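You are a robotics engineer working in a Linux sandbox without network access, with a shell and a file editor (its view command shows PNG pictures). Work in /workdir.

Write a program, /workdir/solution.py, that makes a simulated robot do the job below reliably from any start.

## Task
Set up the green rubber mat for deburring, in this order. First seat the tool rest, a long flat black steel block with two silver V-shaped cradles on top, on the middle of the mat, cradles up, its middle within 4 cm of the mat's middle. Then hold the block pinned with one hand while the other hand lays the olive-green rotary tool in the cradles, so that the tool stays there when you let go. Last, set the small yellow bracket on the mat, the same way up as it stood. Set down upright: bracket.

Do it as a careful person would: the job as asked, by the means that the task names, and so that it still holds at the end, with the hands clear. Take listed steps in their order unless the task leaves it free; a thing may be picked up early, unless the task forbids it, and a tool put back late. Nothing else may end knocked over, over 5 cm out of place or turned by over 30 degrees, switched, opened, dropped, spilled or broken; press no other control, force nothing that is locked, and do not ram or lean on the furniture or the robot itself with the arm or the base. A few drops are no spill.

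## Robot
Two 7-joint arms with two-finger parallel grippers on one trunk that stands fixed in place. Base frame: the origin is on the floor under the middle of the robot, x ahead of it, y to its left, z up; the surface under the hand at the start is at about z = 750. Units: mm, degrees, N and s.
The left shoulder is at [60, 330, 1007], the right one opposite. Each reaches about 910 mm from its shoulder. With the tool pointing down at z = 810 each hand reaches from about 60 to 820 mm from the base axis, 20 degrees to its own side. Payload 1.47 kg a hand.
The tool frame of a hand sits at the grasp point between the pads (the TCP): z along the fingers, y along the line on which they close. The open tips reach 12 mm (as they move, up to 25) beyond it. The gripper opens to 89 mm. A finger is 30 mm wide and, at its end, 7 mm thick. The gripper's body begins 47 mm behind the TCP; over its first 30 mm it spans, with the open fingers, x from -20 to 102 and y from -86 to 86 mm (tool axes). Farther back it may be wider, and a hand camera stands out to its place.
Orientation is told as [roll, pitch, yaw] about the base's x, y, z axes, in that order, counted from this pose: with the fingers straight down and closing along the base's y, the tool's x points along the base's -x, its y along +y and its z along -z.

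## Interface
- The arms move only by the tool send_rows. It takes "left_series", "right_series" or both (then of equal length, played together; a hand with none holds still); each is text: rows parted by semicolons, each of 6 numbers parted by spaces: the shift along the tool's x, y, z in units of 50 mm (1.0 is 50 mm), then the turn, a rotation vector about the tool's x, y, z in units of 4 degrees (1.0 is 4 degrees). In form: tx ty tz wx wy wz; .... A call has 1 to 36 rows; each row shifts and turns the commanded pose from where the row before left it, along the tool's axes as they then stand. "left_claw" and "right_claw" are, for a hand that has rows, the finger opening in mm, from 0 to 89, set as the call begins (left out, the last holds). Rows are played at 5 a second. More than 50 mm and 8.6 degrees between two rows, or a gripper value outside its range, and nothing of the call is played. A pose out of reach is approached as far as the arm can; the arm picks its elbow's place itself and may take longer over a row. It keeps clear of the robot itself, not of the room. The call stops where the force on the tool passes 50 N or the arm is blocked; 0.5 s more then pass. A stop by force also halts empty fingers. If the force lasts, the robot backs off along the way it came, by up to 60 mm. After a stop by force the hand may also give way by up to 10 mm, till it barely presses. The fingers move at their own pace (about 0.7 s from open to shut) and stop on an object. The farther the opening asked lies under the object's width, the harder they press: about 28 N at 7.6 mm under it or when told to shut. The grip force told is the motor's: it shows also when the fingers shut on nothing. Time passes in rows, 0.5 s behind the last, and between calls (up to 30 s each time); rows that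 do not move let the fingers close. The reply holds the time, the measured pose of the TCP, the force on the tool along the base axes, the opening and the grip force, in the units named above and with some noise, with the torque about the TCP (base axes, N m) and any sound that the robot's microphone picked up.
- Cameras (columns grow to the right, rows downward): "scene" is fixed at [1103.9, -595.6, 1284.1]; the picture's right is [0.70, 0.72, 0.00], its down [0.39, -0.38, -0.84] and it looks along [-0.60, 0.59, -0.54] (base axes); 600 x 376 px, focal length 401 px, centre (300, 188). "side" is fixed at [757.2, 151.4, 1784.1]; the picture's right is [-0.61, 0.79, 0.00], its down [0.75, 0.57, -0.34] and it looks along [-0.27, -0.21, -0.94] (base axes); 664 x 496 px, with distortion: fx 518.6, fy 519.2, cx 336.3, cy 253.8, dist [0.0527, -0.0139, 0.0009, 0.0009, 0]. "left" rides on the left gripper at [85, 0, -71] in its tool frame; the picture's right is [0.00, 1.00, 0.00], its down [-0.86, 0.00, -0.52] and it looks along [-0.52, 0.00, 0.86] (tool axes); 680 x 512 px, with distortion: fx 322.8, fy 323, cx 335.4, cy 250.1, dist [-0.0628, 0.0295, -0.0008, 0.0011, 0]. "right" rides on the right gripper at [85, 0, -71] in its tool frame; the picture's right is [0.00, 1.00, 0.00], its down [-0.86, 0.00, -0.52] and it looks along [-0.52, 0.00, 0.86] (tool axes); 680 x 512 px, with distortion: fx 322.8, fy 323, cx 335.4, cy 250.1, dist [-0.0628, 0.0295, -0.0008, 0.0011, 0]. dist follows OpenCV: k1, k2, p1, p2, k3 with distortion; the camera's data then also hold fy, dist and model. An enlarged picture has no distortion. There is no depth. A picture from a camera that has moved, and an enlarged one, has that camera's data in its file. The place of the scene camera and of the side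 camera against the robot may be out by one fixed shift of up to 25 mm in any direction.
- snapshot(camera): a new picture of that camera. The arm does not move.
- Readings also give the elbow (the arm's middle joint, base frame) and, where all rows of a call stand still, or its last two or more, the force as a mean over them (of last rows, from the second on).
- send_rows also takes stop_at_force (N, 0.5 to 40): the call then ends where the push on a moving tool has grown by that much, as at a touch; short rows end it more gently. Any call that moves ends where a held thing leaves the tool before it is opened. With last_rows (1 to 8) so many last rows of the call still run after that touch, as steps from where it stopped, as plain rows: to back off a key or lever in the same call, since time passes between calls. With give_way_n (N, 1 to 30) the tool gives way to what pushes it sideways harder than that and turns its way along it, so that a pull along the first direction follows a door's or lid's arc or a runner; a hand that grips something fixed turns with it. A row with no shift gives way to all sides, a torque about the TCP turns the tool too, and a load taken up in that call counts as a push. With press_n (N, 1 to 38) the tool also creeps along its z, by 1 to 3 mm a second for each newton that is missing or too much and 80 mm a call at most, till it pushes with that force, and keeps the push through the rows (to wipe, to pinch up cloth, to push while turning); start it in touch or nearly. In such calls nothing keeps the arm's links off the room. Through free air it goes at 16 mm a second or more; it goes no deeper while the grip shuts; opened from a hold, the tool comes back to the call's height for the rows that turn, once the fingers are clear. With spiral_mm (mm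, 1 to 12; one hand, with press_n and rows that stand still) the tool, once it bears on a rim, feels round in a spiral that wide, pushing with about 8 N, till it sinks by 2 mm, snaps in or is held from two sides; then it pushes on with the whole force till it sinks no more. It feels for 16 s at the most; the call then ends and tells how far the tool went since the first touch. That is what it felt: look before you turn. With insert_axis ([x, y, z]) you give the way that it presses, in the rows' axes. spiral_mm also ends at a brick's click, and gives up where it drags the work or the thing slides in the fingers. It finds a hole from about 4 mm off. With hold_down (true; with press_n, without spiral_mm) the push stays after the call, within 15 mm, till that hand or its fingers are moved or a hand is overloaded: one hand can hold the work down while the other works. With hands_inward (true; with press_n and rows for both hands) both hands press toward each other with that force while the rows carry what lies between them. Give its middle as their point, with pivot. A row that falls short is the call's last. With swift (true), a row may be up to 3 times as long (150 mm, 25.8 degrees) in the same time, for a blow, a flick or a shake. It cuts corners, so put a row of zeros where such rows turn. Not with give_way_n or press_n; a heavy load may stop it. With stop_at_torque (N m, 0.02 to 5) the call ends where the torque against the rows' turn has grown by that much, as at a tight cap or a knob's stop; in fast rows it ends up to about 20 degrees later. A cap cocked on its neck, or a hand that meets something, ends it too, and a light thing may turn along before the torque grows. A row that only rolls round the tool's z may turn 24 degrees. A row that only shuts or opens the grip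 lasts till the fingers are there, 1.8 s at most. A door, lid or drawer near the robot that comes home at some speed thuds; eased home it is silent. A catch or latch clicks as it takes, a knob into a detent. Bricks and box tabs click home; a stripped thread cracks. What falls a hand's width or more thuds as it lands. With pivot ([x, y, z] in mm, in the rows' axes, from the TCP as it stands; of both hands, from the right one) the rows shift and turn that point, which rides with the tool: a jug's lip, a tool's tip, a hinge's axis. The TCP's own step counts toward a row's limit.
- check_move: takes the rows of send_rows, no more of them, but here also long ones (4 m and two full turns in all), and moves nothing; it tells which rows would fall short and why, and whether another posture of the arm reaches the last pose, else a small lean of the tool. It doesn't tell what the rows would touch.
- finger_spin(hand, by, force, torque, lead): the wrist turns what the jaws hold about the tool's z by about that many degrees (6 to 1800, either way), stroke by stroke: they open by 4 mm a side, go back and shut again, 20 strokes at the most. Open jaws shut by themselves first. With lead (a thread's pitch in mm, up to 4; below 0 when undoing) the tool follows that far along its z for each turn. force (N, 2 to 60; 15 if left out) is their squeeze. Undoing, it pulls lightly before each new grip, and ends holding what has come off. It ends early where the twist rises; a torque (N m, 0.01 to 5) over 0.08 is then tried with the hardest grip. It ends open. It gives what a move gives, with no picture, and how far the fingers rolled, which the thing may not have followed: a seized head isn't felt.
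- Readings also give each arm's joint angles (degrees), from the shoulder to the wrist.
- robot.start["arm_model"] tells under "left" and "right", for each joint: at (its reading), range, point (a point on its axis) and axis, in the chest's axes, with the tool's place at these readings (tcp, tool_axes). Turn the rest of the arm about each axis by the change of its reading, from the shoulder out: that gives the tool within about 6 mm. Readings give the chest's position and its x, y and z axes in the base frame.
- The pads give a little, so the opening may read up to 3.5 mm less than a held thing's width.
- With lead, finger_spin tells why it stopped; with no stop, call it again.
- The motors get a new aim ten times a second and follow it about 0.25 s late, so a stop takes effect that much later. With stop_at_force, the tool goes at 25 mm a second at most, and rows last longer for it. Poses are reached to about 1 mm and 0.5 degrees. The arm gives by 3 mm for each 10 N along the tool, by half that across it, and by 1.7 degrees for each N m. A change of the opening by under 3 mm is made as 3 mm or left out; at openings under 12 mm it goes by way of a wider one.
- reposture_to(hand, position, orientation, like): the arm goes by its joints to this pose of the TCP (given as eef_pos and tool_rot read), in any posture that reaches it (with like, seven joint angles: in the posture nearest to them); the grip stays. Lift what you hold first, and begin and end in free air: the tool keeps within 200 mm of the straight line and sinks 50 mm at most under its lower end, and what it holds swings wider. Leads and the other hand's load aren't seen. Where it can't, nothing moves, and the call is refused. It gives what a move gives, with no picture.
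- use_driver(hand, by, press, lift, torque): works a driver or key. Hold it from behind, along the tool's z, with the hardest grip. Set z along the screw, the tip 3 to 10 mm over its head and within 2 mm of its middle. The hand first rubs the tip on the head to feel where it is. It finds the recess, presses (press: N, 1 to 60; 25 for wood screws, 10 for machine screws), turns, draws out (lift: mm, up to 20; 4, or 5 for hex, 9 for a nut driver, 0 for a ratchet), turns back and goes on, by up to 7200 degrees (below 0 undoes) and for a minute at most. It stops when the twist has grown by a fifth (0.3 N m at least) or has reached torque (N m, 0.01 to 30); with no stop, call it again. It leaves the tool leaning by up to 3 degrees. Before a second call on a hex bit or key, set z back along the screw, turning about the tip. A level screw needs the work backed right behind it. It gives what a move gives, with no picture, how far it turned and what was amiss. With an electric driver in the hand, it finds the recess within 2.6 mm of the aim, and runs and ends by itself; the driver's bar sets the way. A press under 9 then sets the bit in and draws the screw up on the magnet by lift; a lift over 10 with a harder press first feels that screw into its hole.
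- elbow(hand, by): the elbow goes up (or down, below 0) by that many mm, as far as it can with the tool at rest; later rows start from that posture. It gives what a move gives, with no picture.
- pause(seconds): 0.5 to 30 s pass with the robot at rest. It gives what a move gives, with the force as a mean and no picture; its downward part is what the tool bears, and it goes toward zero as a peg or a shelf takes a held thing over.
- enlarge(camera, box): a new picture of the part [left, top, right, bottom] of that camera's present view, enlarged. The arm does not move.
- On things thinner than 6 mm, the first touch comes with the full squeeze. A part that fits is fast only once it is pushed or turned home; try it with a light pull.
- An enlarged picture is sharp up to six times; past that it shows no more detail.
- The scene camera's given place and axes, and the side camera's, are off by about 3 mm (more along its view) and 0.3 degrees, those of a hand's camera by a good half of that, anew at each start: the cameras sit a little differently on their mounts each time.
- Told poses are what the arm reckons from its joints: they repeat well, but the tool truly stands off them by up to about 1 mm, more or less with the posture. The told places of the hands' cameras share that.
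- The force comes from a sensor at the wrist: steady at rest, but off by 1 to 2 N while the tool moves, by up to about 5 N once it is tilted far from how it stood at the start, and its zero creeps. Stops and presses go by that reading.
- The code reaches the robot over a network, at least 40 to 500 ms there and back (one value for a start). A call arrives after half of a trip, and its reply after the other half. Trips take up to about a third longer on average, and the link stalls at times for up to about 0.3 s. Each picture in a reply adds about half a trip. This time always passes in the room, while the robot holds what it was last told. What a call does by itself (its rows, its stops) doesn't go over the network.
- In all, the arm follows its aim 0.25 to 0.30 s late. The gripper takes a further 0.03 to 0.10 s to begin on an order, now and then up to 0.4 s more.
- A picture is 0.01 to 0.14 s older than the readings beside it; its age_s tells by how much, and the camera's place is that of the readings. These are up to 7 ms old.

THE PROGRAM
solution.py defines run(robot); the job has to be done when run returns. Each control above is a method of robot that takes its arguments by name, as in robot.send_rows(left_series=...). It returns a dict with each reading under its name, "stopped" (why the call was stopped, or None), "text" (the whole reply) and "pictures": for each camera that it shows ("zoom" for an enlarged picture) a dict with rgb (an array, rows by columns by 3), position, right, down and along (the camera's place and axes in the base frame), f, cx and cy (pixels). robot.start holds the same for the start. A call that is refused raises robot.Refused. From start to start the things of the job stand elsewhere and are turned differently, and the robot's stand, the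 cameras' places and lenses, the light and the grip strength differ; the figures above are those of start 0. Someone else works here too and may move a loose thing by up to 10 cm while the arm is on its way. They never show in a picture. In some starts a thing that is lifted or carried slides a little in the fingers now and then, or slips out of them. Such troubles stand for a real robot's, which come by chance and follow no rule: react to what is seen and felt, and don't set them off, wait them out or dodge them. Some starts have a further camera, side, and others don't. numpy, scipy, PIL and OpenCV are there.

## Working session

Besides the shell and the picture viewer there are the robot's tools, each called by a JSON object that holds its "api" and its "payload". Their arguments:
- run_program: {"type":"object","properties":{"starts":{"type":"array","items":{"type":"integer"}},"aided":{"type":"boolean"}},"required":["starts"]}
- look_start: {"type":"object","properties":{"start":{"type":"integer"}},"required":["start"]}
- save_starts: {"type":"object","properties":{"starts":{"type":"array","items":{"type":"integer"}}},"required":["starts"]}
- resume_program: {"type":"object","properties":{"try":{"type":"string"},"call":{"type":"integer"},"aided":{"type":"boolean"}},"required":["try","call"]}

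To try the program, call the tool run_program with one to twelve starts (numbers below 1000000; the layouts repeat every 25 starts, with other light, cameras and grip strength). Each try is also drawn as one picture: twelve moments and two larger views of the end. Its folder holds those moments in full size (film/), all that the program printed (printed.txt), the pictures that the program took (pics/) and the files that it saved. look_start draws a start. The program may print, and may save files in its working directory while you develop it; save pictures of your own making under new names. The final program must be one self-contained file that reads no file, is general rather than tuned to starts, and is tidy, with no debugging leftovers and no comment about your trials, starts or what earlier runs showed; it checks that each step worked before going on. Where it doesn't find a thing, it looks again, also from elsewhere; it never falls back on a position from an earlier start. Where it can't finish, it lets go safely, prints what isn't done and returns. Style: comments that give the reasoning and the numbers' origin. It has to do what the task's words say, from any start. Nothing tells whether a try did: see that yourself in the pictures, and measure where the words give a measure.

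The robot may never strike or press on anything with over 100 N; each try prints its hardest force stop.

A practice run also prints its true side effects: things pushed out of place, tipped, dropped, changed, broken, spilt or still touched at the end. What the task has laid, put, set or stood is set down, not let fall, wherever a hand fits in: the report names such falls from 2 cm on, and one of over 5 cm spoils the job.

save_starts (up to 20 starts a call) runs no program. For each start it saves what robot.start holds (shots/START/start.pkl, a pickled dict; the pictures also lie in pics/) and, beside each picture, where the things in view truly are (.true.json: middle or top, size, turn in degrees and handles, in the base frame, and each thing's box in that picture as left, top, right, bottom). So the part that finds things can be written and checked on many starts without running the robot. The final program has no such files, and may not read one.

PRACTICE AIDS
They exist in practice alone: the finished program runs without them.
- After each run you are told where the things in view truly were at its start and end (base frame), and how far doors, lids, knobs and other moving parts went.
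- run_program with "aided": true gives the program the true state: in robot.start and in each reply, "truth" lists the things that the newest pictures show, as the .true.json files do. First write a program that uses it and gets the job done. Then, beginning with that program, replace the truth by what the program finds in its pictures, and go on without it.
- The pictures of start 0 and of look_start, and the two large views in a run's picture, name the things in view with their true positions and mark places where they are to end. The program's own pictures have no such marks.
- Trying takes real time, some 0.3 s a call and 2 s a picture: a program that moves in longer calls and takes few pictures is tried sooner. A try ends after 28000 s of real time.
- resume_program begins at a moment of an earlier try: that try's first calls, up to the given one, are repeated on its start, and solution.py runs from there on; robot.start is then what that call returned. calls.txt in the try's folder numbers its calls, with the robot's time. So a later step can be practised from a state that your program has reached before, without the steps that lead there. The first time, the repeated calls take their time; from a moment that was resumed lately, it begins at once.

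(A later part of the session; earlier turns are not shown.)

```bash
cd /workdir && cat src/b_vision.py
```

```text
# ------------------------------------------------------------------------------------ vision

LEVEL = [0, 1, 3]       # the parts of a pose that are open for a thing on a level surface
CELL = 4                # of the map of the bench


def ramp(value, no, yes):
    """Evidence that runs from -1 where `value` is at `no` to +1 where it is at `yes`."""
    return np.clip(2 * (value - no) / (yes - no) - 1, -1, 1)


def every(*evidence):
    return np.minimum.reduce(evidence)


def log_colours(rgb):
    """Redness, blueness and brightness as logarithms, which a shadow or a tint only shifts."""
    red, green, blue = cv2.split(np.log(cv2.GaussianBlur(rgb.astype(np.float32), (0, 0), 0.9) + 4))
    return np.dstack([red - green, blue - green, green])


class View:
    """One picture, freed of distortion, as maps of evidence for each colour of the job."""

    def __init__(self, picture):
        lens = np.array([[picture["f"], 0, picture["cx"]],
                         [0, picture.get("fy", picture["f"]), picture["cy"]], [0, 0, 1]])
        rgb, dist = picture["rgb"], np.array(picture.get("dist", np.zeros(5)), float)
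        self.eye = np.array(picture["position"], float)
        self.matrix = lens @ np.array([picture[k] for k in ("right", "down", "along")])
        self.colours = log_colours(cv2.undistort(rgb, lens, dist))
        self.seen = (cv2.undistort(np.full(rgb.shape[:2], 255, np.uint8), lens, dist) > 250).astype(np.uint8)
        self.evidence = {}

    def pixels(self, points):
        """Where points show; those not clearly in front of the lens are left out."""
        rays = (points - self.eye) @ self.matrix.T
        rays = rays[rays[:, 2] > 10]
        return rays[:, :2] / rays[:, 2:]

    def steepness(self, pose):
        """How many degrees above the level the camera stands, seen from this place."""
        return np.degrees(np.arcsin((self.eye[2] - pose[2]) / np.linalg.norm(self.eye - pose[:3])))

    def paint(self, canvas, points, value, corner=(0, 0)):
        """Fill the outline of a convex solid, to a sixteenth of a pixel."""
        pixels = self.pixels(points) - corner
        if len(pixels) > 2:
            cv2.fillConvexPoly(canvas, cv2.convexHull(np.round(pixels * 16).astype(np.int32)), value, shift=4)

    def draw(self, thing, pose, shape, corner=(0, 0)):
        """For each pixel, which of the thing's colours should show there, counted from 1."""
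        labels = np.zeros(shape, np.uint8)
        for colour, solid in thing.parts:
            self.paint(labels, place(solid, pose), thing.colours.index(colour) + 1, corner)
        return labels

    def outline(self, body, pose, margin):
        mask = np.zeros_like(self.seen)
        for solid in body.solids:
            self.paint(mask, place(solid, pose), 1)
        return cv2.dilate(mask, np.ones((2 * margin + 1,) * 2, np.uint8))

    def hide(self, body, pose, margin):
        """What this body covers counts neither for nor against anything."""
        self.seen[self.outline(body, pose, margin) > 0] = 0

    def plan(self, image, z, cell):
        """An image as a map of the level z: row i, column j is at x = i cells, y = j cells - 700."""
        to_pixel = self.matrix @ np.array([[0, cell, 0], [cell, 0, -700], [0, 0, z]] - np.outer(self.eye, [0, 0, 1]))
        j, i = np.meshgrid(np.arange(1400 // cell, dtype=np.float32), np.arange(1100 // cell, dtype=np.float32))
        u, v, depth = (row[0] * j + row[1] * i + row[2] for row in to_pixel.astype(np.float32))
        depth[depth < 10] = np.nan
        return cv2.remap(image.astype(np.float32), np.nan_to_num(u / depth, nan=-9),
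                         np.nan_to_num(v / depth, nan=-9), cv2.INTER_LINEAR)

    def bench_colour(self):
        """The commonest colour that could be the pale bench: this camera's tint and gain.
        The bench's beige is (0.06, -0.23) in redness and blueness; a tint adds up to 0.2."""
        red, blue, bright = pool = self.colours[self.seen > 0].T
        pool = pool[:, (abs(red - 0.06) < 0.18) & (abs(blue + 0.23) < 0.2) & (bright > np.log(50))]
        colour = np.array([0.06, -0.23, np.log(120)])
        for spread in (0.3, 0.12, 0.06, 0.06):
            near = np.hypot(*(pool[:2].T - colour[:2]).T) < spread
            if near.sum() > 500:
                colour = np.median(pool[:, near], axis=1)
        return colour

    def classify(self, bench):
        """Colours are told against the bench's. Each ramp spans the gap between the values seen
        on the thing and on its nearest neighbour in colour."""
        red, blue, bright = cv2.split((self.colours - bench).astype(np.float32))
        teal = every(ramp(red, -0.17, -0.33), ramp(blue, -0.2, -0.05), ramp(blue + red, 0.1, -0.05))
        olive = every(ramp(blue + red, -0.12, -0.36), ramp(blue, -0.03, -0.17), ramp(red, 0.05, -0.05))
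        matt = blue - 0.7 * np.clip(bright, 0, 0.5)     # gloss makes the bracket brighter and bluer
        yellow = every(ramp(matt, -0.2, -0.55), ramp(red, -0.15, -0.05), ramp(red + matt / 2, 0.1, -0.1))
        pink = ramp(red, 0.15, 0.35)
        plain = -np.maximum.reduce([teal, olive, yellow, pink])
        # Steel is bluer than the bench, while a shadow keeps the bench's tint.
        black = every(ramp(bright - 2 * np.clip(blue, 0, 0.2), -0.6, -1.1), plain)
        steel = every(np.maximum(black, ramp(blue, 0.06, 0.16)), plain)
        silver = every(ramp(bright, -1.1, -0.4), steel)
        bare = every(ramp(abs(red), 0.2, 0.12), ramp(blue, -0.2, -0.12), ramp(blue, 0.2, 0.12), -black)
        self.evidence = dict(teal=teal, olive=olive, yellow=yellow, pink=pink, black=black, switch=black,
                             steel=steel, silver=silver, bench=bare, any=np.zeros_like(teal))

    def candidates(self, thing, count):
        """Rough poses: where a level patch of the thing's size and colour has none of it around."""
        cell = 5 if thing is MAT else 2
        plan = self.plan(self.evidence[thing.colour] * self.seen, BENCH_Z + thing.colour_height, cell)
        half = int(np.hypot(*thing.footprint) / 2 + 20) // cell
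        y, x = np.meshgrid(*[np.arange(-half, half + 1) * cell] * 2)
        headings, scores = np.arange(0, 180, 10), []
        for a in np.radians(headings):
            out = np.maximum(abs(x * np.cos(a) + y * np.sin(a)) - thing.footprint[0] / 2,
                             abs(y * np.cos(a) - x * np.sin(a)) - thing.footprint[1] / 2)
            inside, ring = out < 0, (out > 4) & (out < 18)
            scores.append(cv2.filter2D(plan, -1, inside / inside.sum() - 0.6 * ring / ring.sum(),
                                       borderType=cv2.BORDER_CONSTANT))
        best, turn = np.max(scores, axis=0), np.argmax(scores, axis=0)
        for _ in range(count):
            i, j = np.unravel_index(best.argmax(), best.shape)
            if best[i, j] > 0.75:       # a perfect patch scores 1.6
                yield np.array([i * cell, j * cell - 700, BENCH_Z + thing.origin_height, headings[turn[i, j]], 0.0])
            cv2.circle(best, (int(j), int(i)), half, 0, -1)

    def fit(self, thing, pose, free=LEVEL):
        """Shift the free parts of the pose till the drawn thing covers the most evidence.
        Gives that pose and the evidence covered."""
        pose, score = np.array(pose, float), 0
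        for step in (6, 2):     # the second, finer search also frees a first one that stalled
            pixels = self.pixels(place(np.vstack(thing.solids), pose))
            if len(pixels) == 0:
                break
            margin = 20 + 0.15 * np.ptp(pixels, axis=0).max()
            left, top = np.clip(pixels.min(axis=0) - margin, 0, self.seen.shape[::-1]).astype(int)
            right, bottom = np.clip(pixels.max(axis=0) + margin, 0, self.seen.shape[::-1]).astype(int)
            if right <= left or bottom <= top:
                break
            window = np.s_[top:bottom, left:right]
            maps = [self.evidence[name][window] * self.seen[window] for name in thing.colours]

            def loss(values):
                pose[free] = values
                labels = self.draw(thing, pose, maps[0].shape, (left, top))
                return -sum(float(evidence[labels == k + 1].sum()) for k, evidence in enumerate(maps))

            simplex = pose[free] + np.vstack([np.zeros(len(free)), step * np.eye(len(free))])
            result = minimize(loss, pose[free], method="Nelder-Mead",
                              options=dict(initial_simplex=simplex, xatol=0.15, fatol=np.inf))
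            pose[free], score = result.x, -result.fun
        return pose, score

    def rate(self, thing, pose):
        """The share of the thing that is in sight, and the mean evidence (1 at best) for each
        of its colours and for a `ring` of other colours round it."""
        pixels = np.round(self.pixels(place(thing.skin, pose))).astype(int)
        pixels = pixels[((pixels >= 0) & (pixels < self.seen.shape[::-1])).all(axis=1)]
        rating = {"in sight": self.seen[pixels[:, 1], pixels[:, 0]].sum() / len(thing.skin)}
        labels, seen = self.draw(thing, pose, self.seen.shape), self.seen > 0
        ring = self.outline(thing, pose, 8) > self.outline(thing, pose, 2)
        zones = [(name, labels == k + 1, self.evidence[name]) for k, name in enumerate(thing.colours)]
        for name, zone, evidence in zones + [("ring", ring, -self.evidence[thing.colour])]:
            rating[name] = evidence[zone & seen].sum() / max((zone & seen).sum(), 20)
        return rating

    def shows(self, thing, pose, in_sight):
        """Whether the picture bears the pose out: 0.4 means that 70 % of the pixels agree. A thing of
        like colour fails in its outline, or lacks the cradles' silver or the tool's black collar.
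        In a view flatter than 30 degrees, a thing's parts don't hide one another as they are drawn."""
        if thing is not MAT and self.steepness(pose) < 30:
            return False
        rating = self.rate(thing, pose)
        return (rating["in sight"] > in_sight and min(rating[thing.colour], rating["ring"]) > 0.4
                and min(rating.get("silver", 0), rating.get("black", 0)) >= 0)


class BenchMap:
    """What the bench and the mat are bare of, from views in which the job's things are hidden."""

    def __init__(self, views, mat):
        def anywhere(name):
            return np.max([view.plan(view.evidence[name] * view.seen, BENCH_Z, CELL) for view in views], axis=0) > 0.3

        self.mat, self.bench, dark = anywhere("teal"), anywhere("bench"), anywhere("black")
        # The front edge: where, going from the mat toward the robot, the bench's colour ends.
        edge, middle = int(mat[0] - 200) // CELL, int(mat[1] + 700) // CELL
        while edge > 0 and self.bench[edge, max(middle - 75, 0):middle + 75].mean() > 0.15:
            edge -= 1
        self.front = edge * CELL
        # Dark things on the bench are obstacles, taken to be as high as a computer mouse.
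        dark[:edge + 3] = False
        dark = cv2.morphologyEx((dark & ~self.bench & ~self.mat).astype(np.uint8), cv2.MORPH_OPEN, np.ones((3, 3)))
        rims = np.argwhere(dark > cv2.erode(dark, np.ones((3, 3)))) * CELL - (0, 700)
        self.clutter = np.vstack([np.c_[rims, np.full(len(rims), BENCH_Z + height)] for height in (12, 24, 35)])

    @staticmethod
    def spots(surface, room):
        """Places 20 mm apart with that much bare surface round them, as x and y."""
        size = 2 * (room // CELL) + 1
        share = cv2.blur(surface.astype(np.float32), (size, size), borderType=cv2.BORDER_CONSTANT)
        return np.argwhere(share[::5, ::5] > 0.93) * 5 * CELL - (0, 700)
```

```bash
cd /workdir && cat src/c_hand.py && sed -n 1,260p src/d_job.py
```

```text
# ------------------------------------------------------------------------------------- hands

HOVER = 58      # a hand this far over its grip clears the tallest thing, a cradle (48), by 10
RELEASE = 28    # opened by this much, the fingers clear the switch of a tool that rolls
EASY_POSTURE = np.array([35, 0, 0, 115, 0, 70, 0])      # joint angles of either arm, elbow up


class Setback(Exception):
    """A step went wrong in a way that calls for letting go, a fresh look and another attempt."""


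# Where and how a hand takes a thing: the pads' place along the thing's x, the fingertips' height
# over its origin, the hand's heading against the thing's (0 or 180), the hand's tilt, the
# opening on the way in, the width that the fingers should then find, and how much more it may be.
Grip = namedtuple("Grip", "x tip_height turn lean opening width leeway", defaults=[0])


def hand_on(pose, grip):
    """The pose of a hand that has this grip on a thing in this pose."""
    lean, side = np.radians(grip.lean), np.cos(np.radians(grip.turn))
    # A leaning finger's lowest point is a corner, half its width (15.5) off its middle line,
    # and the part of the pad that grips lies about 15 beyond the TCP.
    up = grip.tip_height + tip_length(grip.width) * np.cos(lean) + 15.5 * abs(np.sin(lean))
    tcp = place([grip.x - side * 15 * np.sin(lean), 0, up], pose)
    return np.r_[tcp, pose[3] + grip.turn, grip.lean + side * pose[4]]


def held_by(hand, grip):
    """The pose of a thing that a hand in this pose has in this grip."""
    pose = np.r_[0, 0, 0, hand[3] - grip.turn, (hand[4] - grip.lean) * np.cos(np.radians(grip.turn))]
    pose[:3] = hand[:3] - hand_on(pose, grip)[:3]
    return pose


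def steps(path, length, angle):
    """The poses along a path, after its first, at most so far and so many degrees apart."""
    for a, b in zip(path, path[1:]):
        count = int(max(np.linalg.norm(b[:3] - a[:3]) / length, np.linalg.norm(b[3:] - a[3:]) / angle)) + 1
        yield from np.linspace(a, b, count + 1)[1:]


class Hand:
    """One arm: its readings, its reach and its moves."""

    def __init__(self, robot, side, readings):
        self.robot, self.side, self.readings = robot, side, readings
        self.sign = 1 if side == "left" else -1
        self.shoulder = np.array([60, 330 * self.sign, 1007])
        self.load = None    # the thing in the fingers, and the grip on it

    def read(self, name):
        return np.array(self.readings[f"{self.side}_{name}"], float)

    @property
    def pose(self):
        position, (_, pitch, yaw) = self.read("eef_pos"), self.read("tool_rot")
        heading = wrap(yaw + 180, self.facing(position) + self.sign * self.read("joint angles")[6])
        return np.r_[position, heading, pitch]

    @property
    def opening(self):
        return int(round(float(self.read("grip_width"))))

    def facing(self, point):
        """The heading away from the shoulder, at which the last joint is about mid-range."""
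        return np.degrees(np.arctan2(point[1] - self.shoulder[1], point[0] - self.shoulder[0]))

    def unwound(self, pose):
        """The pose with its heading so counted that no move sweeps through that joint's stop."""
        return np.r_[pose[:3], wrap(pose[3], self.facing(pose)), pose[4]]

    def spare_reach(self, pose):
        """From the arm model: the wrist's centre is 246.7 behind the TCP and 76 beside the tool's
        axis, and its distance from the shoulder runs from 127 to 649 over the elbow's range."""
        x, y, z = local(self.shoulder, pose)
        distance = np.hypot(np.hypot(x, y) - 76, z - 246.7)
        return min(distance - 127, 649 - distance)

    def reaches(self, pose):
        """The last joint stops at 175; the elbow's place shifts its reading by up to 20."""
        return self.spare_reach(pose) > 2 and abs(wrap(pose[3] - self.facing(pose))) < 156

    def is_twisted(self):
        """Near the shoulder, the first and third joints can drift against each other. They then
        meet their stops when the arm stretches."""
        return abs(self.read("joint angles") - EASY_POSTURE)[[0, 2]].max() > 80

    def untwist(self):
        like = np.r_[EASY_POSTURE[:6], self.read("joint angles")[6]]
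        with suppress(self.robot.Refused):      # the arm may well manage as it is
            self.readings.update(self.robot.reposture_to(
                hand=self.side, position=self.read("eef_pos").tolist(),
                orientation=self.read("tool_rot").tolist(), like=like.tolist()))

    def send(self, rows, opening=None, **options):
        """Play rows, 36 a call. True if they ended at a touch that was asked for."""
        for first in range(0, len(rows), 36):
            options[f"{self.side}_series"] = "; ".join(
                " ".join(f"{value:.4f}" for value in row) for row in rows[first:first + 36])
            if opening is not None:
                options[f"{self.side}_claw"] = opening
            reply = self.robot.send_rows(**options)
            self.readings.update(reply)
            if reply["stopped"] and "as much as was asked" in reply["stopped"]:
                return True
            if reply["stopped"]:
                raise Setback(reply["stopped"])
        return False

    def move(self, path, step=45, **options):
        """Follow the poses from where the hand is, `step` mm a row. True if it ended at a touch."""
        position = self.read("eef_pos")
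        frame = Rotation.from_euler("xyz", self.read("tool_rot"), degrees=True).as_matrix() @ np.diag([-1, 1, -1])
        rows = []
        for pose in steps([self.pose] + [self.unwound(pose) for pose in path], step, 7.5):
            turned = axes(pose) @ TOOL_AXES
            rows.append(np.r_[frame.T @ (pose[:3] - position) / 50,
                              Rotation.from_matrix(frame.T @ turned).as_rotvec(degrees=True) / 4])
            position, frame = pose[:3], turned
        return self.send(rows, **options)

    def go(self, *path, **options):
        """Follow the poses and make sure of the last: a long turning move may end a little short."""
        def error():
            return np.linalg.norm(self.pose - self.unwound(path[-1]))

        self.move(path, **options)
        if error() > 2:
            self.move(path[-1:], step=20)
        if error() > 6:
            raise Setback(f"the {self.side} hand fell short of its aim")

    def set_opening(self, opening):
        self.send([np.zeros(6)], opening)

    def pause(self, seconds):
        self.readings.update(self.robot.pause(seconds=seconds))

    def feel_down(self, expected_z, slack):
        """Go down till something pushes back with 4 N, at most `slack` under the expected height.
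        The force reading jumps by up to 2 N in motion, so an early touch has to come twice."""
        goal, touch = self.pose, np.inf
        goal[2] = expected_z - slack
        while self.move([goal], stop_at_force=4):
            if self.pose[2] < expected_z + 3 or touch - self.pose[2] < 1.5:
                return True
            touch = self.pose[2]
        return False

    def check_hold(self, grip):
        """The fingers must stand at the thing's width and press. When their force has gone, a
        second shows whether they catch the thing again or close on nothing."""
        if self.read("gripper_force") < 8:
            self.pause(1)
        if not -2 <= self.opening - grip.width <= 2 + grip.leeway:
            raise Setback(f"the {self.side} fingers stand at {self.opening} mm, not {grip.width}")

    def release(self):
        """Open a little first, so that the thing settles between the fingers and cannot topple or
        roll; then open wide and rise clear of it."""
        width = self.opening
        for extra in (4, RELEASE):
            self.set_opening(min(width + extra, 89))
        self.load = None
        self.go(moved(self.pose, up=HOVER), step=25)


# --------------------------------------------------------------------------------------- job

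LIFT = 16           # things are carried just clear of the mat and of leads, so a slip is harmless
PIN_FORCE = 12      # N; about twice the rest's weight, and three times the touch that lays the tool

# Grips are listed best first. The rest is taken across its plate, between the cradles.
REST_GRIPS = [Grip(x, 0.3, turn, lean, opening, 60)
              for lean in (0, 15) for opening in (80, 72) for x in (0, -12, 12) for turn in (0, 180)]
# The tool is taken by its sides at its centre of weight, clear of the switch on top. The hand
# leans toward the tool's tip, which leaves room for the pinning hand behind the tool's rear.
LAYING_GRIPS = [Grip(-3, -16, 0, 30, opening, 36) for opening in (60, 50)]
# A tool that has rolled may have its switch at the side, so it is taken near an end, where the
# fingertips have to stay above a cradle. If it lies on an edge, it is 51 across.
ROLLED_LAYING_GRIPS = [Grip(-42, -7, 0, 30, opening, 36, 15) for opening in (66, 56)]
# A tool that lies awkwardly is taken in any way that fits, and first put down in a better place.
MIDDLE_GRIPS = [Grip(x, tips, turn, lean, opening, 36) for tips in (-16, -5) for x in (-3, -18, 12)
                for opening in (56, 48) for lean in (15, 0, 30) for turn in (0, 180)]
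END_GRIPS = [Grip(x, tips, turn, lean, opening, 36, 15) for tips in (-16, -7, -3) for opening in (66, 56)
             for x, turn, lean in (*product((31, -42), (0, 180), [0]), (31, 180, 30), (-42, 0, 30))]
COLLAR_GRIPS = [Grip(-75, tips, turn, lean, opening, 20) for tips in (-13, -6) for opening in (40, 30)
                for turn, lean in ((0, 0), (180, 0), (0, 30))]
# The bracket is taken across its width, or by its gusset where there is no room beside it.
BRACKET_GRIPS = [Grip(x, tips, turn, lean, opening, width) for lean in (0, 20)
                 for x, tips, opening, width in ((-6, 2, 50, 30), (-6, 2, 44, 30), (4, 7.5, 20, 4))
                 for turn in (0, 180)]
# By the ends of a leg, which is 42 or 45 long: when it lies on its side, and when it stands.
FALLEN_GRIPS = [Grip(-10, 2, turn, 0, opening, 42, 3) for opening in (64, 56) for turn in (0, 180)]
GAUGING_GRIPS = [Grip(0, 1, turn, 0, opening, 42, 3) for opening in (64, 56) for turn in (90, -90)]
# To stand it up, from its side or its back, the hand swings from a lean of -35 to 55; at both ends
# its body is 20 over the mat. The pads reach 5 past the sole, so that they hold a leg's thin end.
SIDE_RIGHTING_GRIP = Grip(-9, 2, 0, -35, 64, 42, 3)
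BACK_RIGHTING_GRIP = Grip(-6, 2, 0, -35, 50, 30)


def seat_on(rest):
    """The tool's pose in the cradles: midway between them, its axis 60 over the mat."""
    return moved(rest, ahead=np.mean(CRADLES), up=60)


def pin_on(rest):
    """The pose in which shut fingers bear on the rest's free end, 9 from its edge. They lean
    away from the cradles, and are turned a little so that the wrist stays in the arm's reach."""
    pose = np.r_[place([76, 0, 8], rest), rest[3] - 22, -30]
    pose[:3] -= axes(pose) @ [15.5, 0, -tip_length(0)]
    return pose


def off_pin(pose):
    """Where the pinning hand comes from and goes to: back along its fingers, and toward the robot."""
    return moved(pose, ahead=40, left=-18, up=70)


def viewing(point, heading, lean, distance):
    """The hand pose whose camera has the point in the middle of its picture, at that distance."""
    pose = np.r_[point[:3], heading, lean]
    pose[:3] -= axes(pose) @ (np.array([85, 0, 71]) + distance * np.array([-0.52, 0, -0.86]))
    return pose


def apart(a, b):
    return np.linalg.norm(a[:2] - b[:2])


class Job:
    """What is known of the work place, and the work on it."""

    def __init__(self, robot):
        self.robot = robot
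        self.readings = dict(robot.start)
        self.left, self.right = (Hand(robot, side, self.readings) for side in ("left", "right"))
        self.bench_colours = {}     # for each camera
        self.map = None
        self.at = {}                # each thing's pose as last seen
        self.shape = {thing: thing for thing in (MAT, REST, TOOL, BRACKET)}     # and how it looked
        self.unsure = set()         # things that may no longer be there
        self.failures = Counter()   # of each grip
        self.pinned = False
        self.bracket_was_last = False
        self.bracket_is_on = "foot"     # or "back"; None after a slip, till the fingers have told

    # ---------------------------------------------------------------- seeing

    def view(self, camera, picture=None):
        if picture is None:
            reply = self.robot.snapshot(camera=camera)
            self.readings.update(reply)
            picture = reply["pictures"][camera]
        view = View(picture)
        for hand in (self.left, self.right):
            view.hide(hand_body(hand.opening), hand.pose, 0 if hand.load else 4)
        if self.map is None or camera not in self.bench_colours:    # wide views show it best
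            self.bench_colours[camera] = view.bench_colour()
        view.classify(self.bench_colours[camera])
        return view

    def on_mat(self, pose, margin=0):
        return (abs(local(pose[:3], self.at[MAT])[:2]) < np.array(MAT.footprint) / 2 - margin).all()

    def in_work_place(self, pose):
        """What shows beyond the bench's front edge, behind the mat or far to its sides is something else."""
        front = self.map.front - 10 if self.map else 0
        return front < pose[0] < self.at[MAT][0] + 230 and abs(pose[1] - self.at[MAT][1]) < 520

    def lying(self, thing, pose):
        """The pose, brought level and down onto the mat or the bench."""
        support = MAT_Z if thing is not MAT and self.on_mat(pose) else BENCH_Z
        return np.r_[pose[:2], support + thing.origin_height, pose[3], 0]

    def body(self, thing):
        """What the thing takes up as it lies; a tool that has rolled still has its switch."""
        return self.shape[thing] if thing is BRACKET else thing

    def is_aloft(self, thing):
        return self.at[thing][2] > MAT_Z + thing.origin_height + 15

    def settle(self, view, thing, guess):
        """The best pose near the guess, and its score. Only the rest can hold a tool aloft,
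        and then by its plate's 8 or more."""
        pose, score = view.fit(thing, self.lying(thing, guess))
        if thing in (TOOL, ROLLED_TOOL) and REST in self.at and apart(guess, self.at[REST]) < 170:
            aloft, better = max((view.fit(thing, first, [0, 1, 2, 3, 4]) for first in (guess, pose)),
                                key=lambda fit: fit[1])
            if aloft[2] > pose[2] + 7 and REST.gap(self.at[REST], place(TOOL.skin, aloft)) < 10:
                return aloft, better
        return pose, score

    def recognise(self, view, thing):
        """The thing's pose in this view, or None. Where it was last seen, part of it will do."""
        turns = {MAT: [0], BRACKET: range(0, 360, 60)}.get(thing, [0, 180])
        shapes, guesses = [BRACKET, *FALLEN_BRACKETS] if thing is BRACKET else [self.shape[thing]], []
        if thing in self.at:
            guesses += [(self.at[thing] + [0, 0, 0, turn, 0], 0.35) for turn in (turns if thing is BRACKET else [0])]
        if thing is TOOL and REST in self.at:
            guesses.append((seat_on(self.at[REST]), 0.6))
        for rough in view.candidates(thing, 4):
            if thing is MAT or self.in_work_place(rough):
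                guesses += [(rough + [0, 0, 0, turn, 0], 0.5 if thing is MAT else 0.75) for turn in turns]
        fits = [(shape, *self.settle(view, shape, guess), in_sight)
                for shape in shapes for guess, in_sight in guesses]
        # Another shape has to score a tenth more; a standing and a fallen bracket differ by twice that.
        fits.sort(key=lambda fit: -fit[2] * (1.1 if fit[0] is self.shape[thing] else 1))
        for shape, pose, score, in_sight in fits:
            if any(apart(rival, pose) < 30 and score < 0.85 * better for _, rival, better, _ in fits):
                continue            # the true fit at this place was turned down as half hidden
            if thing is TOOL:       # one that shows no switch on top has rolled
                shape = ROLLED_TOOL if view.rate(TOOL, pose)["switch"] < 0 else TOOL
                if shape is not self.shape[TOOL]:
                    pose, _ = self.settle(view, shape, pose)
            if view.shows(shape, pose, in_sight):
                self.shape[thing] = shape
                return pose
        return None

    def has_left(self, view, thing):
        """Whether the thing's place is in plain sight from above, and it is not within 10 mm of it."""
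        shape, last = self.shape[thing], self.at[thing]
        if view.steepness(last) < 40 or view.rate(shape, last)["in sight"] < 0.9:
            return False
        pose, _ = view.fit(shape, last)
        return apart(pose, last) > 10 or not view.shows(shape, pose, 0.5)

    def study(self, view, *wanted):
        """Measure the wanted things, and any other that has left its place. True if all the
        wanted ones were found. Things come in the order in which they can hide one another."""
        self.unsure.update(wanted)
        for thing in (TOOL, BRACKET, REST, MAT):
            if thing in wanted or (thing in self.at and self.has_left(view, thing)):
                pose = self.recognise(view, thing)
                if pose is None:
                    self.unsure.add(thing)
                    continue
                self.at[thing] = pose
                self.unsure.discard(thing)
            if thing in self.at and thing not in self.unsure and thing is not MAT:
                view.hide(self.body(thing), self.at[thing], 3)
        return self.unsure.isdisjoint(wanted)

    def look(self, hand, *wanted):
        return self.study(self.view(hand.side), *wanted)

    def over_bench(self, ahead, left, up):
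        """A point counted from the mat's middle; till that is known, from well within reach."""
        return np.r_[self.at[MAT][:2] if MAT in self.at else (650, 0), BENCH_Z] + (ahead, left, up)

    def wide_views(self, hand):
        """High poses that take in the work place, the hand's own side first. With the camera
        toward the robot the hand looks ahead; with the camera away from it, straight down."""
        for ahead, turn, lean in ((-270, -155 * hand.sign, 0), (-180, 0, 30), (-300, 0, 20)):
            for side in (220, 380, 0) if hand is self.left else (-170, 0):
                point = self.over_bench(ahead, side, 300)
                yield np.r_[point, hand.facing(point) + turn, lean]

    def find(self, hand, thing):
        if not self.look(hand, thing):
            self.search(hand, thing)

    def search(self, hand, thing):
        """Look for the thing from above where it last was, then from far and wide."""
        last = self.at.get(thing)
        above = [] if last is None else [viewing(last, hand.facing(last) + turn, 25, 270) for turn in (0, 60)]
        for pose in (*above, *self.wide_views(hand)):
            if hand.reaches(pose) and self.route(hand, pose, 89):
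                self.travel(hand, pose, 89)
                if self.look(hand, thing):
                    return
        if thing is REST and TOOL in self.at:
            self.unsure.add(TOOL)       # a tool that is not where it is thought to be may hide it
        raise Setback(f"the {thing.name} is not to be seen")

    def survey(self):
        """Find the mat; then find the things, and map the bench, in a wide view from each hand."""
        if not any(self.study(self.view(camera, self.robot.start["pictures"][camera]), MAT)
                   for camera in ("left", "right", "scene")):
            self.find(self.left, MAT)
        views = []
        for hand, wanted in ((self.right, (MAT, REST)), (self.left, (MAT, TOOL, BRACKET))):
            self.travel(hand, next(self.wide_views(hand)), 89)
            views.append(self.view(hand.side))
            self.study(views[-1], *wanted)
        for hand, thing in ((self.right, REST), (self.left, TOOL), (self.left, BRACKET)):
            if thing not in self.at:
                self.find(hand, thing)
        for view, thing in product(views, (REST, TOOL, BRACKET)):
            view.hide(thing, self.at[thing], 9)     # wide enough for their shadows and for errors
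        self.map = BenchMap(views, self.at[MAT])

    # ---------------------------------------------------------------- planning

    def obstacles(self, hand, but=None, clutter=True):
        """Points on the other hand, on its 64 thick forearm, on the things and on the bench's clutter."""
        other = self.right if hand is self.left else self.left
        forearm = np.linspace(place([0, 0, 247], other.pose), other.read("elbow"), 12)
        points = [place(hand_body(other.opening).skin[::3], other.pose),
                  *(forearm + corner for corner in box(*[(-32, 32)] * 3))]
        points += [place(self.body(thing).skin, pose) for thing, pose in self.at.items() if thing not in (MAT, but)]
        return np.vstack(points + ([self.map.clutter] if clutter and self.map else []))

    def gap(self, thing, other):
        return self.body(thing).gap(self.at[thing], place(other.skin, self.at[other]), 100)

    def room(self, pose, opening, points, load=None):
        """The gap between the points and a hand in this pose, with its load (thing, grip).
        To save time, points outside a box round both are left out."""
        points = points[(abs(local(points, pose) - [0, 0, 125]) < [170, 140, 215]).all(axis=1)]
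        gap = hand_body(opening).gap(pose, points)
        if load:
            gap = min(gap, self.body(load[0]).gap(held_by(pose, load[1]), points))
        return gap

    def route(self, hand, goal, opening, load=None):
        """The cheapest path to the goal, or None. It may be direct, bend once, or go high, which a
        load does only as a last resort. The cost is the path's length, plus a toll wherever it
        passes nearer than 25 to something."""
        start, goal = hand.pose, hand.unwound(goal)
        points = self.obstacles(hand, load and load[0])
        lift, toll = (65, 800) if load else (40, 100)
        raised = [np.r_[end[:2], max(start[2], goal[2]) + lift, end[3:]] for end in (start, goal)]
        bends = [(start[0], goal[1]), (goal[0], start[1])]
```

```bash
cd /workdir && sed -n 261,663p src/d_job.py
```

```text
        bends += [(start[:2] + goal[:2]) / 2 + shift for shift in product((-120, -60, 0, 60, 120), repeat=2)]
        options = []
        for a, b, surcharge in ((start, goal, 0), (*raised, toll)):
            options.append((surcharge + apart(a, b), [a, b]))
            for bend, share in product(bends, (0, 0.5, 1)):
                if not load or bend[0] >= min(a[0], b[0]):      # a load stays over the bench
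                    via = np.r_[bend, (a + share * (b - a))[2:]]
                    options.append((surcharge + 30 + apart(a, via) + apart(via, b), [a, via, b]))
        best, lowest = None, np.inf
        for cost, path in sorted(options, key=lambda option: option[0]):
            for pose in steps(path, 15, 7):
                if cost >= lowest:
                    break
                gap = self.room(pose, opening, points, load)
                cost += 0.2 * max(25 - gap, 0) ** 2 if gap > 2 and hand.spare_reach(pose) > 0 else np.inf
            if cost < lowest:
                best, lowest = path, cost
        if best:
            return best[1:] if best[0] is start else best + [goal]
        return None

    def choose(self, hand, thing, grips, goals, least_room=3):
        """The best grip that has room and reach, and the first goal that goes with it; or None.
        The room asked for falls from 10 to 3, the cameras' error. Clutter is only roughly known,
        so it is left to the sense of touch if it blocks all."""
        if not goals:
            return None
        order = [grip._replace(turn=0) for grip in grips]   # either way round, a grip is as good

        def rank(grip):
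            pick, put = (wrap(pose[3] + grip.turn, hand.facing(pose)) for pose in (self.at[thing], goals[0]))
            turning = abs(pick - hand.pose[3]) + 2 * abs(put - pick)
            return self.failures[grip], order.index(grip._replace(turn=0)), turning

        for clutter, needed in ((True, 10), (True, 7), (False, 7), (False, least_room)):
            points = self.obstacles(hand, thing, clutter)
            for grip in sorted(grips, key=rank):
                pick = hand_on(self.at[thing], grip)
                if not hand.reaches(pick):
                    continue
                if min(self.room(moved(pick, up=up), grip.opening, points) for up in (0, HOVER)) < needed:
                    continue
                for goal in goals:
                    put = hand_on(goal, grip)
                    if hand.reaches(put) and self.room(put, grip.width + RELEASE, points, (thing, grip)) > 12:
                        return grip, goal
        return None

    def rest_reach(self, rest):
        """The least reach that either arm has to spare for the work on a rest in this pose."""
        return min(self.right.spare_reach(pin_on(rest)),
                   self.left.spare_reach(hand_on(seat_on(rest), LAYING_GRIPS[0])))

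    def rest_goal(self):
        """The mat's middle, or up to 29 nearer where an arm would have under 12 of reach to spare.
        The rest lies almost along the bench with its free end to the right, so that each arm
        comes from its own side."""
        shifts = (0, 0), (-8, 0), (-14, 0), (-20, 0), (-23, -9), (-29, 0), (-27, -11)
        goals = [np.r_[self.at[MAT][:2] + shift, MAT_Z, heading, 0] for shift in shifts for heading in (-68, -60)]
        return max(goals, key=lambda goal: min(12, self.rest_reach(goal) - 5,
                                               self.right.spare_reach(hand_on(goal, REST_GRIPS[0]))))

    def places(self, thing, spots, headings, near):
        """Poses for the thing on these spots, the nearest to a point first."""
        spots = sorted(spots, key=lambda spot: apart(spot, near))
        return [self.lying(thing, np.r_[spot, BENCH_Z, heading, 0]) for spot in spots for heading in headings]

    # ---------------------------------------------------------------- handling

    def steer(self, hand, goal, opening):
        path = self.route(hand, goal, max(opening, hand.opening))
        if path is None:
            raise Setback(f"the {hand.side} hand has no free way")
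        hand.go(*path, opening=opening)

    def park(self, hand):
        """Wait high up by the mat's front corner: out of the other arm's way, yet not folded up."""
        point = self.over_bench(-280, 330 if hand is self.left else -200, 280)
        point[0] = max(point[0], hand.shoulder[0] + 330)
        if np.linalg.norm(hand.pose[:3] - point) > 10:
            heading = np.clip(hand.pose[3], hand.facing(point) - 90, hand.facing(point) + 90)
            self.steer(hand, np.r_[point, heading, 0], hand.opening)

    def travel(self, hand, goal, opening):
        """Take an empty hand to the goal, with the arm in a posture that leaves it free to work."""
        if hand.is_twisted():
            self.park(hand)
            hand.untwist()
        self.steer(hand, goal, opening)

    def approach(self, hand, thing, grips, goals):
        """Hover over the grip, looking again till the thing is seen to lie right below."""
        body = self.body(thing)
        for looks in range(6):
            if self.body(thing) is not body:
                raise Setback(f"the {thing.name} does not lie as it seemed to")
            choice = self.choose(hand, thing, grips, goals)
            if choice is None:
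                raise Setback(f"there is no room to take the {thing.name}")
            grip, expected = choice[0], self.at[thing]
            hover = moved(hand_on(expected, grip), up=HOVER)
            if looks and np.linalg.norm(hand.unwound(hover) - hand.pose) < 10:
                return choice
            self.failures[grip] += 1            # stays counted if the hand can't get there, or see
            self.travel(hand, hover, grip.opening)
            if not self.look(hand, thing):
                self.search(hand, thing)
                if apart(self.at[thing], expected) < 10:
                    continue
            self.failures[grip] -= 1
        raise Setback(f"the {thing.name} does not stay in one place")

    def take(self, hand, thing, grip):
        """Go down from the hover, grip and lift."""
        pick = hand_on(self.at[thing], grip)
        hand.go(moved(pick, up=HOVER), opening=grip.opening)
        self.unsure.add(thing)
        self.failures[grip] += 1                # stays counted if the fingers don't get hold
        if thing is REST:
            # Its plate is thin, so feel for the bench; then allow for the tips' arc as they close.
            arc = tip_length(grip.width) - tip_length(grip.opening) + grip.tip_height
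            touched = hand.feel_down(pick[2] - arc, 5)
            if not touched or hand.pose[2] + arc > pick[2] + 4:
                raise Setback("the fingers did not find the bench beside the tool rest")
            hand.go(moved(hand.pose, up=arc))
        elif hand.feel_down(pick[2], 0) and hand.pose[2] > pick[2] + 6:
            raise Setback(f"something is in the way beside the {thing.name}")
        hand.load = thing, grip
        hand.set_opening(0)
        hand.check_hold(grip)
        self.failures[grip] -= 1
        hand.go(moved(hand.pose, up=LIFT + 20 * self.is_aloft(thing)), step=10)     # a V is 20 deep
        hand.check_hold(grip)

    def bring(self, hand, thing, grips, goals):
        """Take the thing and carry it to just over one of the goals. Gives the grip and the goal."""
        grip, goal = self.approach(hand, thing, grips, goals)
        self.take(hand, thing, grip)
        path = self.route(hand, moved(hand_on(goal, grip), up=LIFT), grip.width, (thing, grip))
        if path is None:
            raise Setback(f"there is no free way for the {thing.name}")
        hand.go(*path, step=25)
        hand.check_hold(grip)
        return grip, goal

    def shift(self, hand, thing, grips, goals):
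        """Take the thing, set it down at one of the goals and see how it stands there.
        Gives how wide it was between the fingers."""
        grip, goal = self.bring(hand, thing, grips, goals)
        width = hand.read("grip_width")
        hand.feel_down(hand_on(goal, grip)[2], 7)
        hand.release()
        self.at[thing] = goal
        self.find(hand, thing)
        return width

    def let_go(self, hand):
        """After a setback: set down what is still in the fingers, and rise from the bench."""
        if hand.load:
            thing, grip = hand.load
            self.at[thing] = self.lying(thing, held_by(hand.pose, grip))    # where to look first
            if thing is BRACKET:
                self.bracket_is_on = None
            hand.pause(1)                       # fingers that lost their hold are still closing
            if hand.opening > 1:
                hand.feel_down(BENCH_Z + 20, 5)
                hand.release()
            hand.load = None
        if hand.pose[2] < BENCH_Z + 80 and not (self.pinned and hand is self.right):
            hand.go(moved(hand.pose, up=HOVER), step=25)

    # ---------------------------------------------------------------- the three steps

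    def rest_is_seated(self):
        """The task allows 40 from the mat's middle; 7 of that are left for errors of sight."""
        rest = self.at[REST]
        workable = abs(wrap(rest[3] + 65)) < 15 and self.rest_reach(rest) > 4
        return apart(rest, self.at[MAT]) < 33 and (workable or self.tool_is_laid())

    def tool_is_laid(self):
        """The body is 110 long and the cradles stand 79 apart, so it lies on both till it is 15 off
        along them. Rolled onto an edge, it lies 8 deeper and 3 to one side; that will do, too."""
        seat, tool = moved(seat_on(self.at[REST]), up=-4), self.at[TOOL]
        return (abs(np.r_[local(tool[:3], seat), wrap(tool[3] - seat[3]), tool[4]]) < [12, 9, 13, 7, 13]).all()

    def bracket_stands(self):
        return self.shape[BRACKET] is BRACKET and self.bracket_is_on == "foot"

    def bracket_is_set(self):
        """All of its foot, whose corners are 27 from its middle, has to be on the mat."""
        return self.bracket_was_last and self.bracket_stands() and self.on_mat(self.at[BRACKET], 28)

    def seat_rest(self):
        self.unpin()
        self.park(self.left)
        goals = [self.rest_goal()]
        if self.gap(REST, TOOL) > 5 and self.choose(self.right, REST, REST_GRIPS, goals):
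            self.shift(self.right, REST, REST_GRIPS, goals)
        else:
            self.make_room(REST)

    def pin(self):
        """Press the rest down with the right hand, then measure it with the left hand's camera,
        which will also see the tool: that camera's errors then cancel when the two are matched."""
        pose = pin_on(self.at[REST])
        self.travel(self.right, off_pin(pose), 0)
        self.right.go(moved(pose, up=12), step=25)
        self.unsure.add(REST)
        if not self.right.feel_down(pose[2], 5) or abs(self.right.pose[2] - pose[2]) > 4:
            raise Setback("the pinning fingers missed the tool rest's plate")
        self.pinned = True
        self.press()
        self.overview()
        if not self.look_at_cradles(REST) or apart(pin_on(self.at[REST]), self.right.pose) > 9:
            self.unpin()
            raise Setback("the tool rest is not where it was pinned")

    def press(self):
        """Push straight down for a second, and keep that push while the other hand works."""
        down = (axes(self.right.pose) @ TOOL_AXES).T @ [0, 0, -1]
        self.right.send(np.zeros((5, 6)), press_n=PIN_FORCE, hold_down=True, insert_axis=down.tolist())
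        if self.right.read("wrist_force")[2] < PIN_FORCE / 2:
            self.unpin()
            raise Setback("the tool rest does not bear the pinning hand")

    def unpin(self):
        if self.pinned:
            self.pinned = False
            self.right.go(off_pin(self.right.pose), step=20)
        self.park(self.right)

    def overview(self):
        """Look over the whole mat, in case it or anything on it has been moved."""
        self.travel(self.left, np.r_[self.over_bench(-190, 130, 260), -35, 30], 89)
        self.look(self.left, MAT)

    def look_at_cradles(self, thing):
        """Look from about where the left hand stands after laying the tool."""
        rest = self.at[REST]
        self.travel(self.left, viewing(moved(rest, ahead=-18, up=34), rest[3], 30, 210), 89)
        return self.look(self.left, thing)

    def crowds_middle(self, tool):
        """Whether a tool in this pose leaves too little room for the fingers that seat the rest."""
        return TOOL.gap(tool, place(REST.skin, self.rest_goal()), 100) < 40

    def shift_tool(self):
        """Put the tool down on the mat's front left quarter, turned so that it is easy to take.
        The right hand steps in where the left one has no room or reach."""
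        self.unpin()
        spots = self.at[MAT][:2] + np.array(list(product((-150, -110), (40, 100, 160))))
        goals = self.places(TOOL, spots, (-40, -90, 20), self.at[TOOL])
        goals = [goal for goal in goals if not self.crowds_middle(goal)]
        grips = MIDDLE_GRIPS + END_GRIPS if self.shape[TOOL] is TOOL else END_GRIPS
        if not self.is_aloft(TOOL):
            grips = grips + COLLAR_GRIPS
        if self.choose(self.left, TOOL, grips, goals):
            self.shift(self.left, TOOL, grips, goals)
        else:
            self.park(self.left)
            self.shift(self.right, TOOL, grips, goals)

    def bracket_grips(self):
        return BRACKET_GRIPS if self.shape[BRACKET] is BRACKET else FALLEN_GRIPS

    def bracket_places(self, spots, near):
        return self.places(BRACKET, spots, self.at[BRACKET][3] + np.array([0, -45, 45]), near)

    def make_room(self, thing):
        """Make the rest or the tool easy to take: move the bracket out of the way, or else the tool."""
        spots = [spot for spot in self.map.spots(self.map.bench, 40) if apart(spot, self.at[thing]) > 150]
        goals = self.bracket_places(spots, self.at[BRACKET])
        in_the_way = self.gap(BRACKET, thing) < 50 or self.on_mat(self.at[BRACKET])
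        if in_the_way and self.choose(self.left, BRACKET, self.bracket_grips(), goals):
            self.shift(self.left, BRACKET, self.bracket_grips(), goals)
        elif self.gap(TOOL, thing) < 50 or self.crowds_middle(self.at[TOOL]):
            self.shift_tool()
        else:
            raise Setback(f"the {thing.name} or its place is out of reach")

    def laying_pose(self, grip):
        """The left hand's pose that seats the tool, as the camera sees it lie in the fingers now.
        The camera tells its tilt to 3 degrees, so only what goes beyond that is taken out.
        Slid by over 12, or 10 degrees, it would bring the fingers against a cradle or the pin."""
        hand, view = self.left.pose, self.view("left")
        expected = held_by(hand, grip)
        tool, _ = view.fit(self.shape[TOOL], expected, [0, 1, 2, 4])
        slide = np.r_[local(tool[:3], expected), tool[4] - expected[4]]
        if view.rate(TOOL, tool)["olive"] < 0.1 or (abs(slide) > [12, 7, 12, 10]).any():
            raise Setback("the rotary tool has slid too far in the fingers")
        seat = np.r_[seat_on(self.at[REST])[:4], np.clip(tool[4], -3, 3)]
        return np.r_[place(local(hand[:3], tool), seat), hand[3:] + seat[3:] - tool[3:]]

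    def cradle_tool(self, grips, beside):
        """Carry the tool low to the pinned rest's side, lift it over and set it into the cradles."""
        left = self.left
        grip, _ = self.bring(left, TOOL, grips, beside)
        # The cradles' tips stand 6 over the seated tool's underside; cross them with 18 to spare.
        over = moved(self.laying_pose(grip), up=24)
        left.go(np.r_[left.pose[:2], over[2:]], over, step=25)
        left.check_hold(grip)
        laying = self.laying_pose(grip)
        left.go(np.r_[laying[:2], over[2], laying[3:]])
        if self.right.read("wrist_force")[2] < PIN_FORCE / 2:
            self.press()
        left.feel_down(laying[2] + 4, 17)       # deep enough for a tool that lies on an edge
        left.release()
        self.at[TOOL] = seat_on(self.at[REST])
        self.find(left, TOOL)
        if self.tool_is_laid():                 # it also has to stay there when the rest is let go
            self.unpin()
            self.find(left, TOOL)

    def lay_tool(self):
        """Do the next part of this step: clear the way, pin the rest, or lay the tool."""
        rest, seat = self.at[REST], seat_on(self.at[REST])
        # From afar, a tool in the cradles looks much like one on the mat beside them.
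        if apart(self.at[TOOL], seat) < 70 and self.look_at_cradles(TOOL) and self.tool_is_laid():
            return
        grips = LAYING_GRIPS if self.shape[TOOL] is TOOL else ROLLED_LAYING_GRIPS
        # 105 beside the rest's middle line, the open fingers clear its cradles.
        beside = sorted((self.lying(TOOL, moved(seat, left=side)) for side in (-105, 105)),
                        key=lambda pose: apart(pose, self.at[TOOL]))
        if self.pinned and self.choose(self.left, TOOL, grips, beside, least_room=7):
            self.cradle_tool(grips, beside)
        elif self.pinned:
            self.make_room(TOOL)
        elif self.gap(REST, TOOL) > 5 and self.room(pin_on(rest), 0, place(TOOL.skin, self.at[TOOL])) > 10:
            self.pin()
        else:
            self.shift_tool()

    def right_bracket(self, spots):
        """Do the next part of getting a bracket that has slipped onto its foot: stand it up, or
        measure which leg it is on. Where the hand can't do that, it first brings the bracket to
        the mat's front left corner, turned so that the hand can lean out past the mat's edge."""
        left, corner = self.left, self.over_bench(-130, 180, 0)
        fallen = self.shape[BRACKET] is not BRACKET
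        if fallen or self.bracket_is_on == "back":
            grips = [SIDE_RIGHTING_GRIP if fallen else BACK_RIGHTING_GRIP]
            # Tilted by 90, its origin is half its height (42) over the mat.
            goals = [goal + [0, 0, 21, 0, 90] for goal in self.places(BRACKET, spots, [left.facing(corner)], corner)]
        else:
            grips, goals = GAUGING_GRIPS, self.bracket_places(spots, corner)
        if not (self.on_mat(self.at[BRACKET], 28) and self.choose(left, BRACKET, grips, goals, least_room=7)):
            self.shift(left, BRACKET, self.bracket_grips(), self.places(BRACKET, spots, [75], corner))
            return
        self.bracket_is_on = None
        length = self.shift(left, BRACKET, grips, goals)
        if grips is GAUGING_GRIPS:
            self.bracket_is_on = "foot" if length > 43.5 else "back"    # between the legs' 45 and 42

    def set_bracket(self):
        """The bracket goes in front of the tool: 110 from the mat's middle, 75 inside its edge."""
        self.unpin()
        spots = [spot for spot in self.map.spots(self.map.mat, 45) if self.on_mat(np.r_[spot, MAT_Z], 55)]
        if self.bracket_stands():
            self.shift(self.left, BRACKET, BRACKET_GRIPS, self.bracket_places(spots, self.over_bench(-110, 30, 0)))
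        else:
            self.right_bracket(spots)
        self.bracket_was_last = True

    def open_steps(self):
        """The steps that are not done, as far as the pictures have shown, in the task's order."""
        steps_left = [("seat the tool rest", self.seat_rest, (REST,), self.rest_is_seated),
                      ("lay the rotary tool", self.lay_tool, (REST, TOOL), self.tool_is_laid),
                      ("set the bracket", self.set_bracket, (BRACKET,), self.bracket_is_set)]
        return [(name, step) for name, step, things, is_done in steps_left
                if self.map is None or self.unsure.intersection(things) or not is_done()]

    def advance(self):
        """Do the next thing that is needed. True once a last look has found all done."""
        if self.map is None:
            self.survey()
        for thing in (TOOL, BRACKET, REST):
            if thing in self.unsure:
                self.find(self.right if thing is REST and not self.pinned else self.left, thing)
        if self.open_steps():
            self.bracket_was_last = False
            self.open_steps()[0][1]()
            return False
        self.unpin()
        self.overview()
        return not self.open_steps()


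def run(robot):
    job = Job(robot)
    for _ in range(40):     # an untroubled job takes five rounds; the others are for setbacks
        try:
            for hand in (job.left, job.right):
                job.let_go(hand)
            if job.advance():
                print("Done: the rest is seated, the tool lies in its cradles and the bracket stands on the mat.")
                return
        except (Setback, robot.Refused) as setback:
            print(f"Setback: {setback}")
    for ending in (lambda: job.let_go(job.left), job.unpin, lambda: job.let_go(job.right)):
        try:
            ending()
        except (Setback, robot.Refused) as setback:
            print(f"Setback: {setback}")
    print("Not done:", ", ".join(name for name, _ in job.open_steps()))
```

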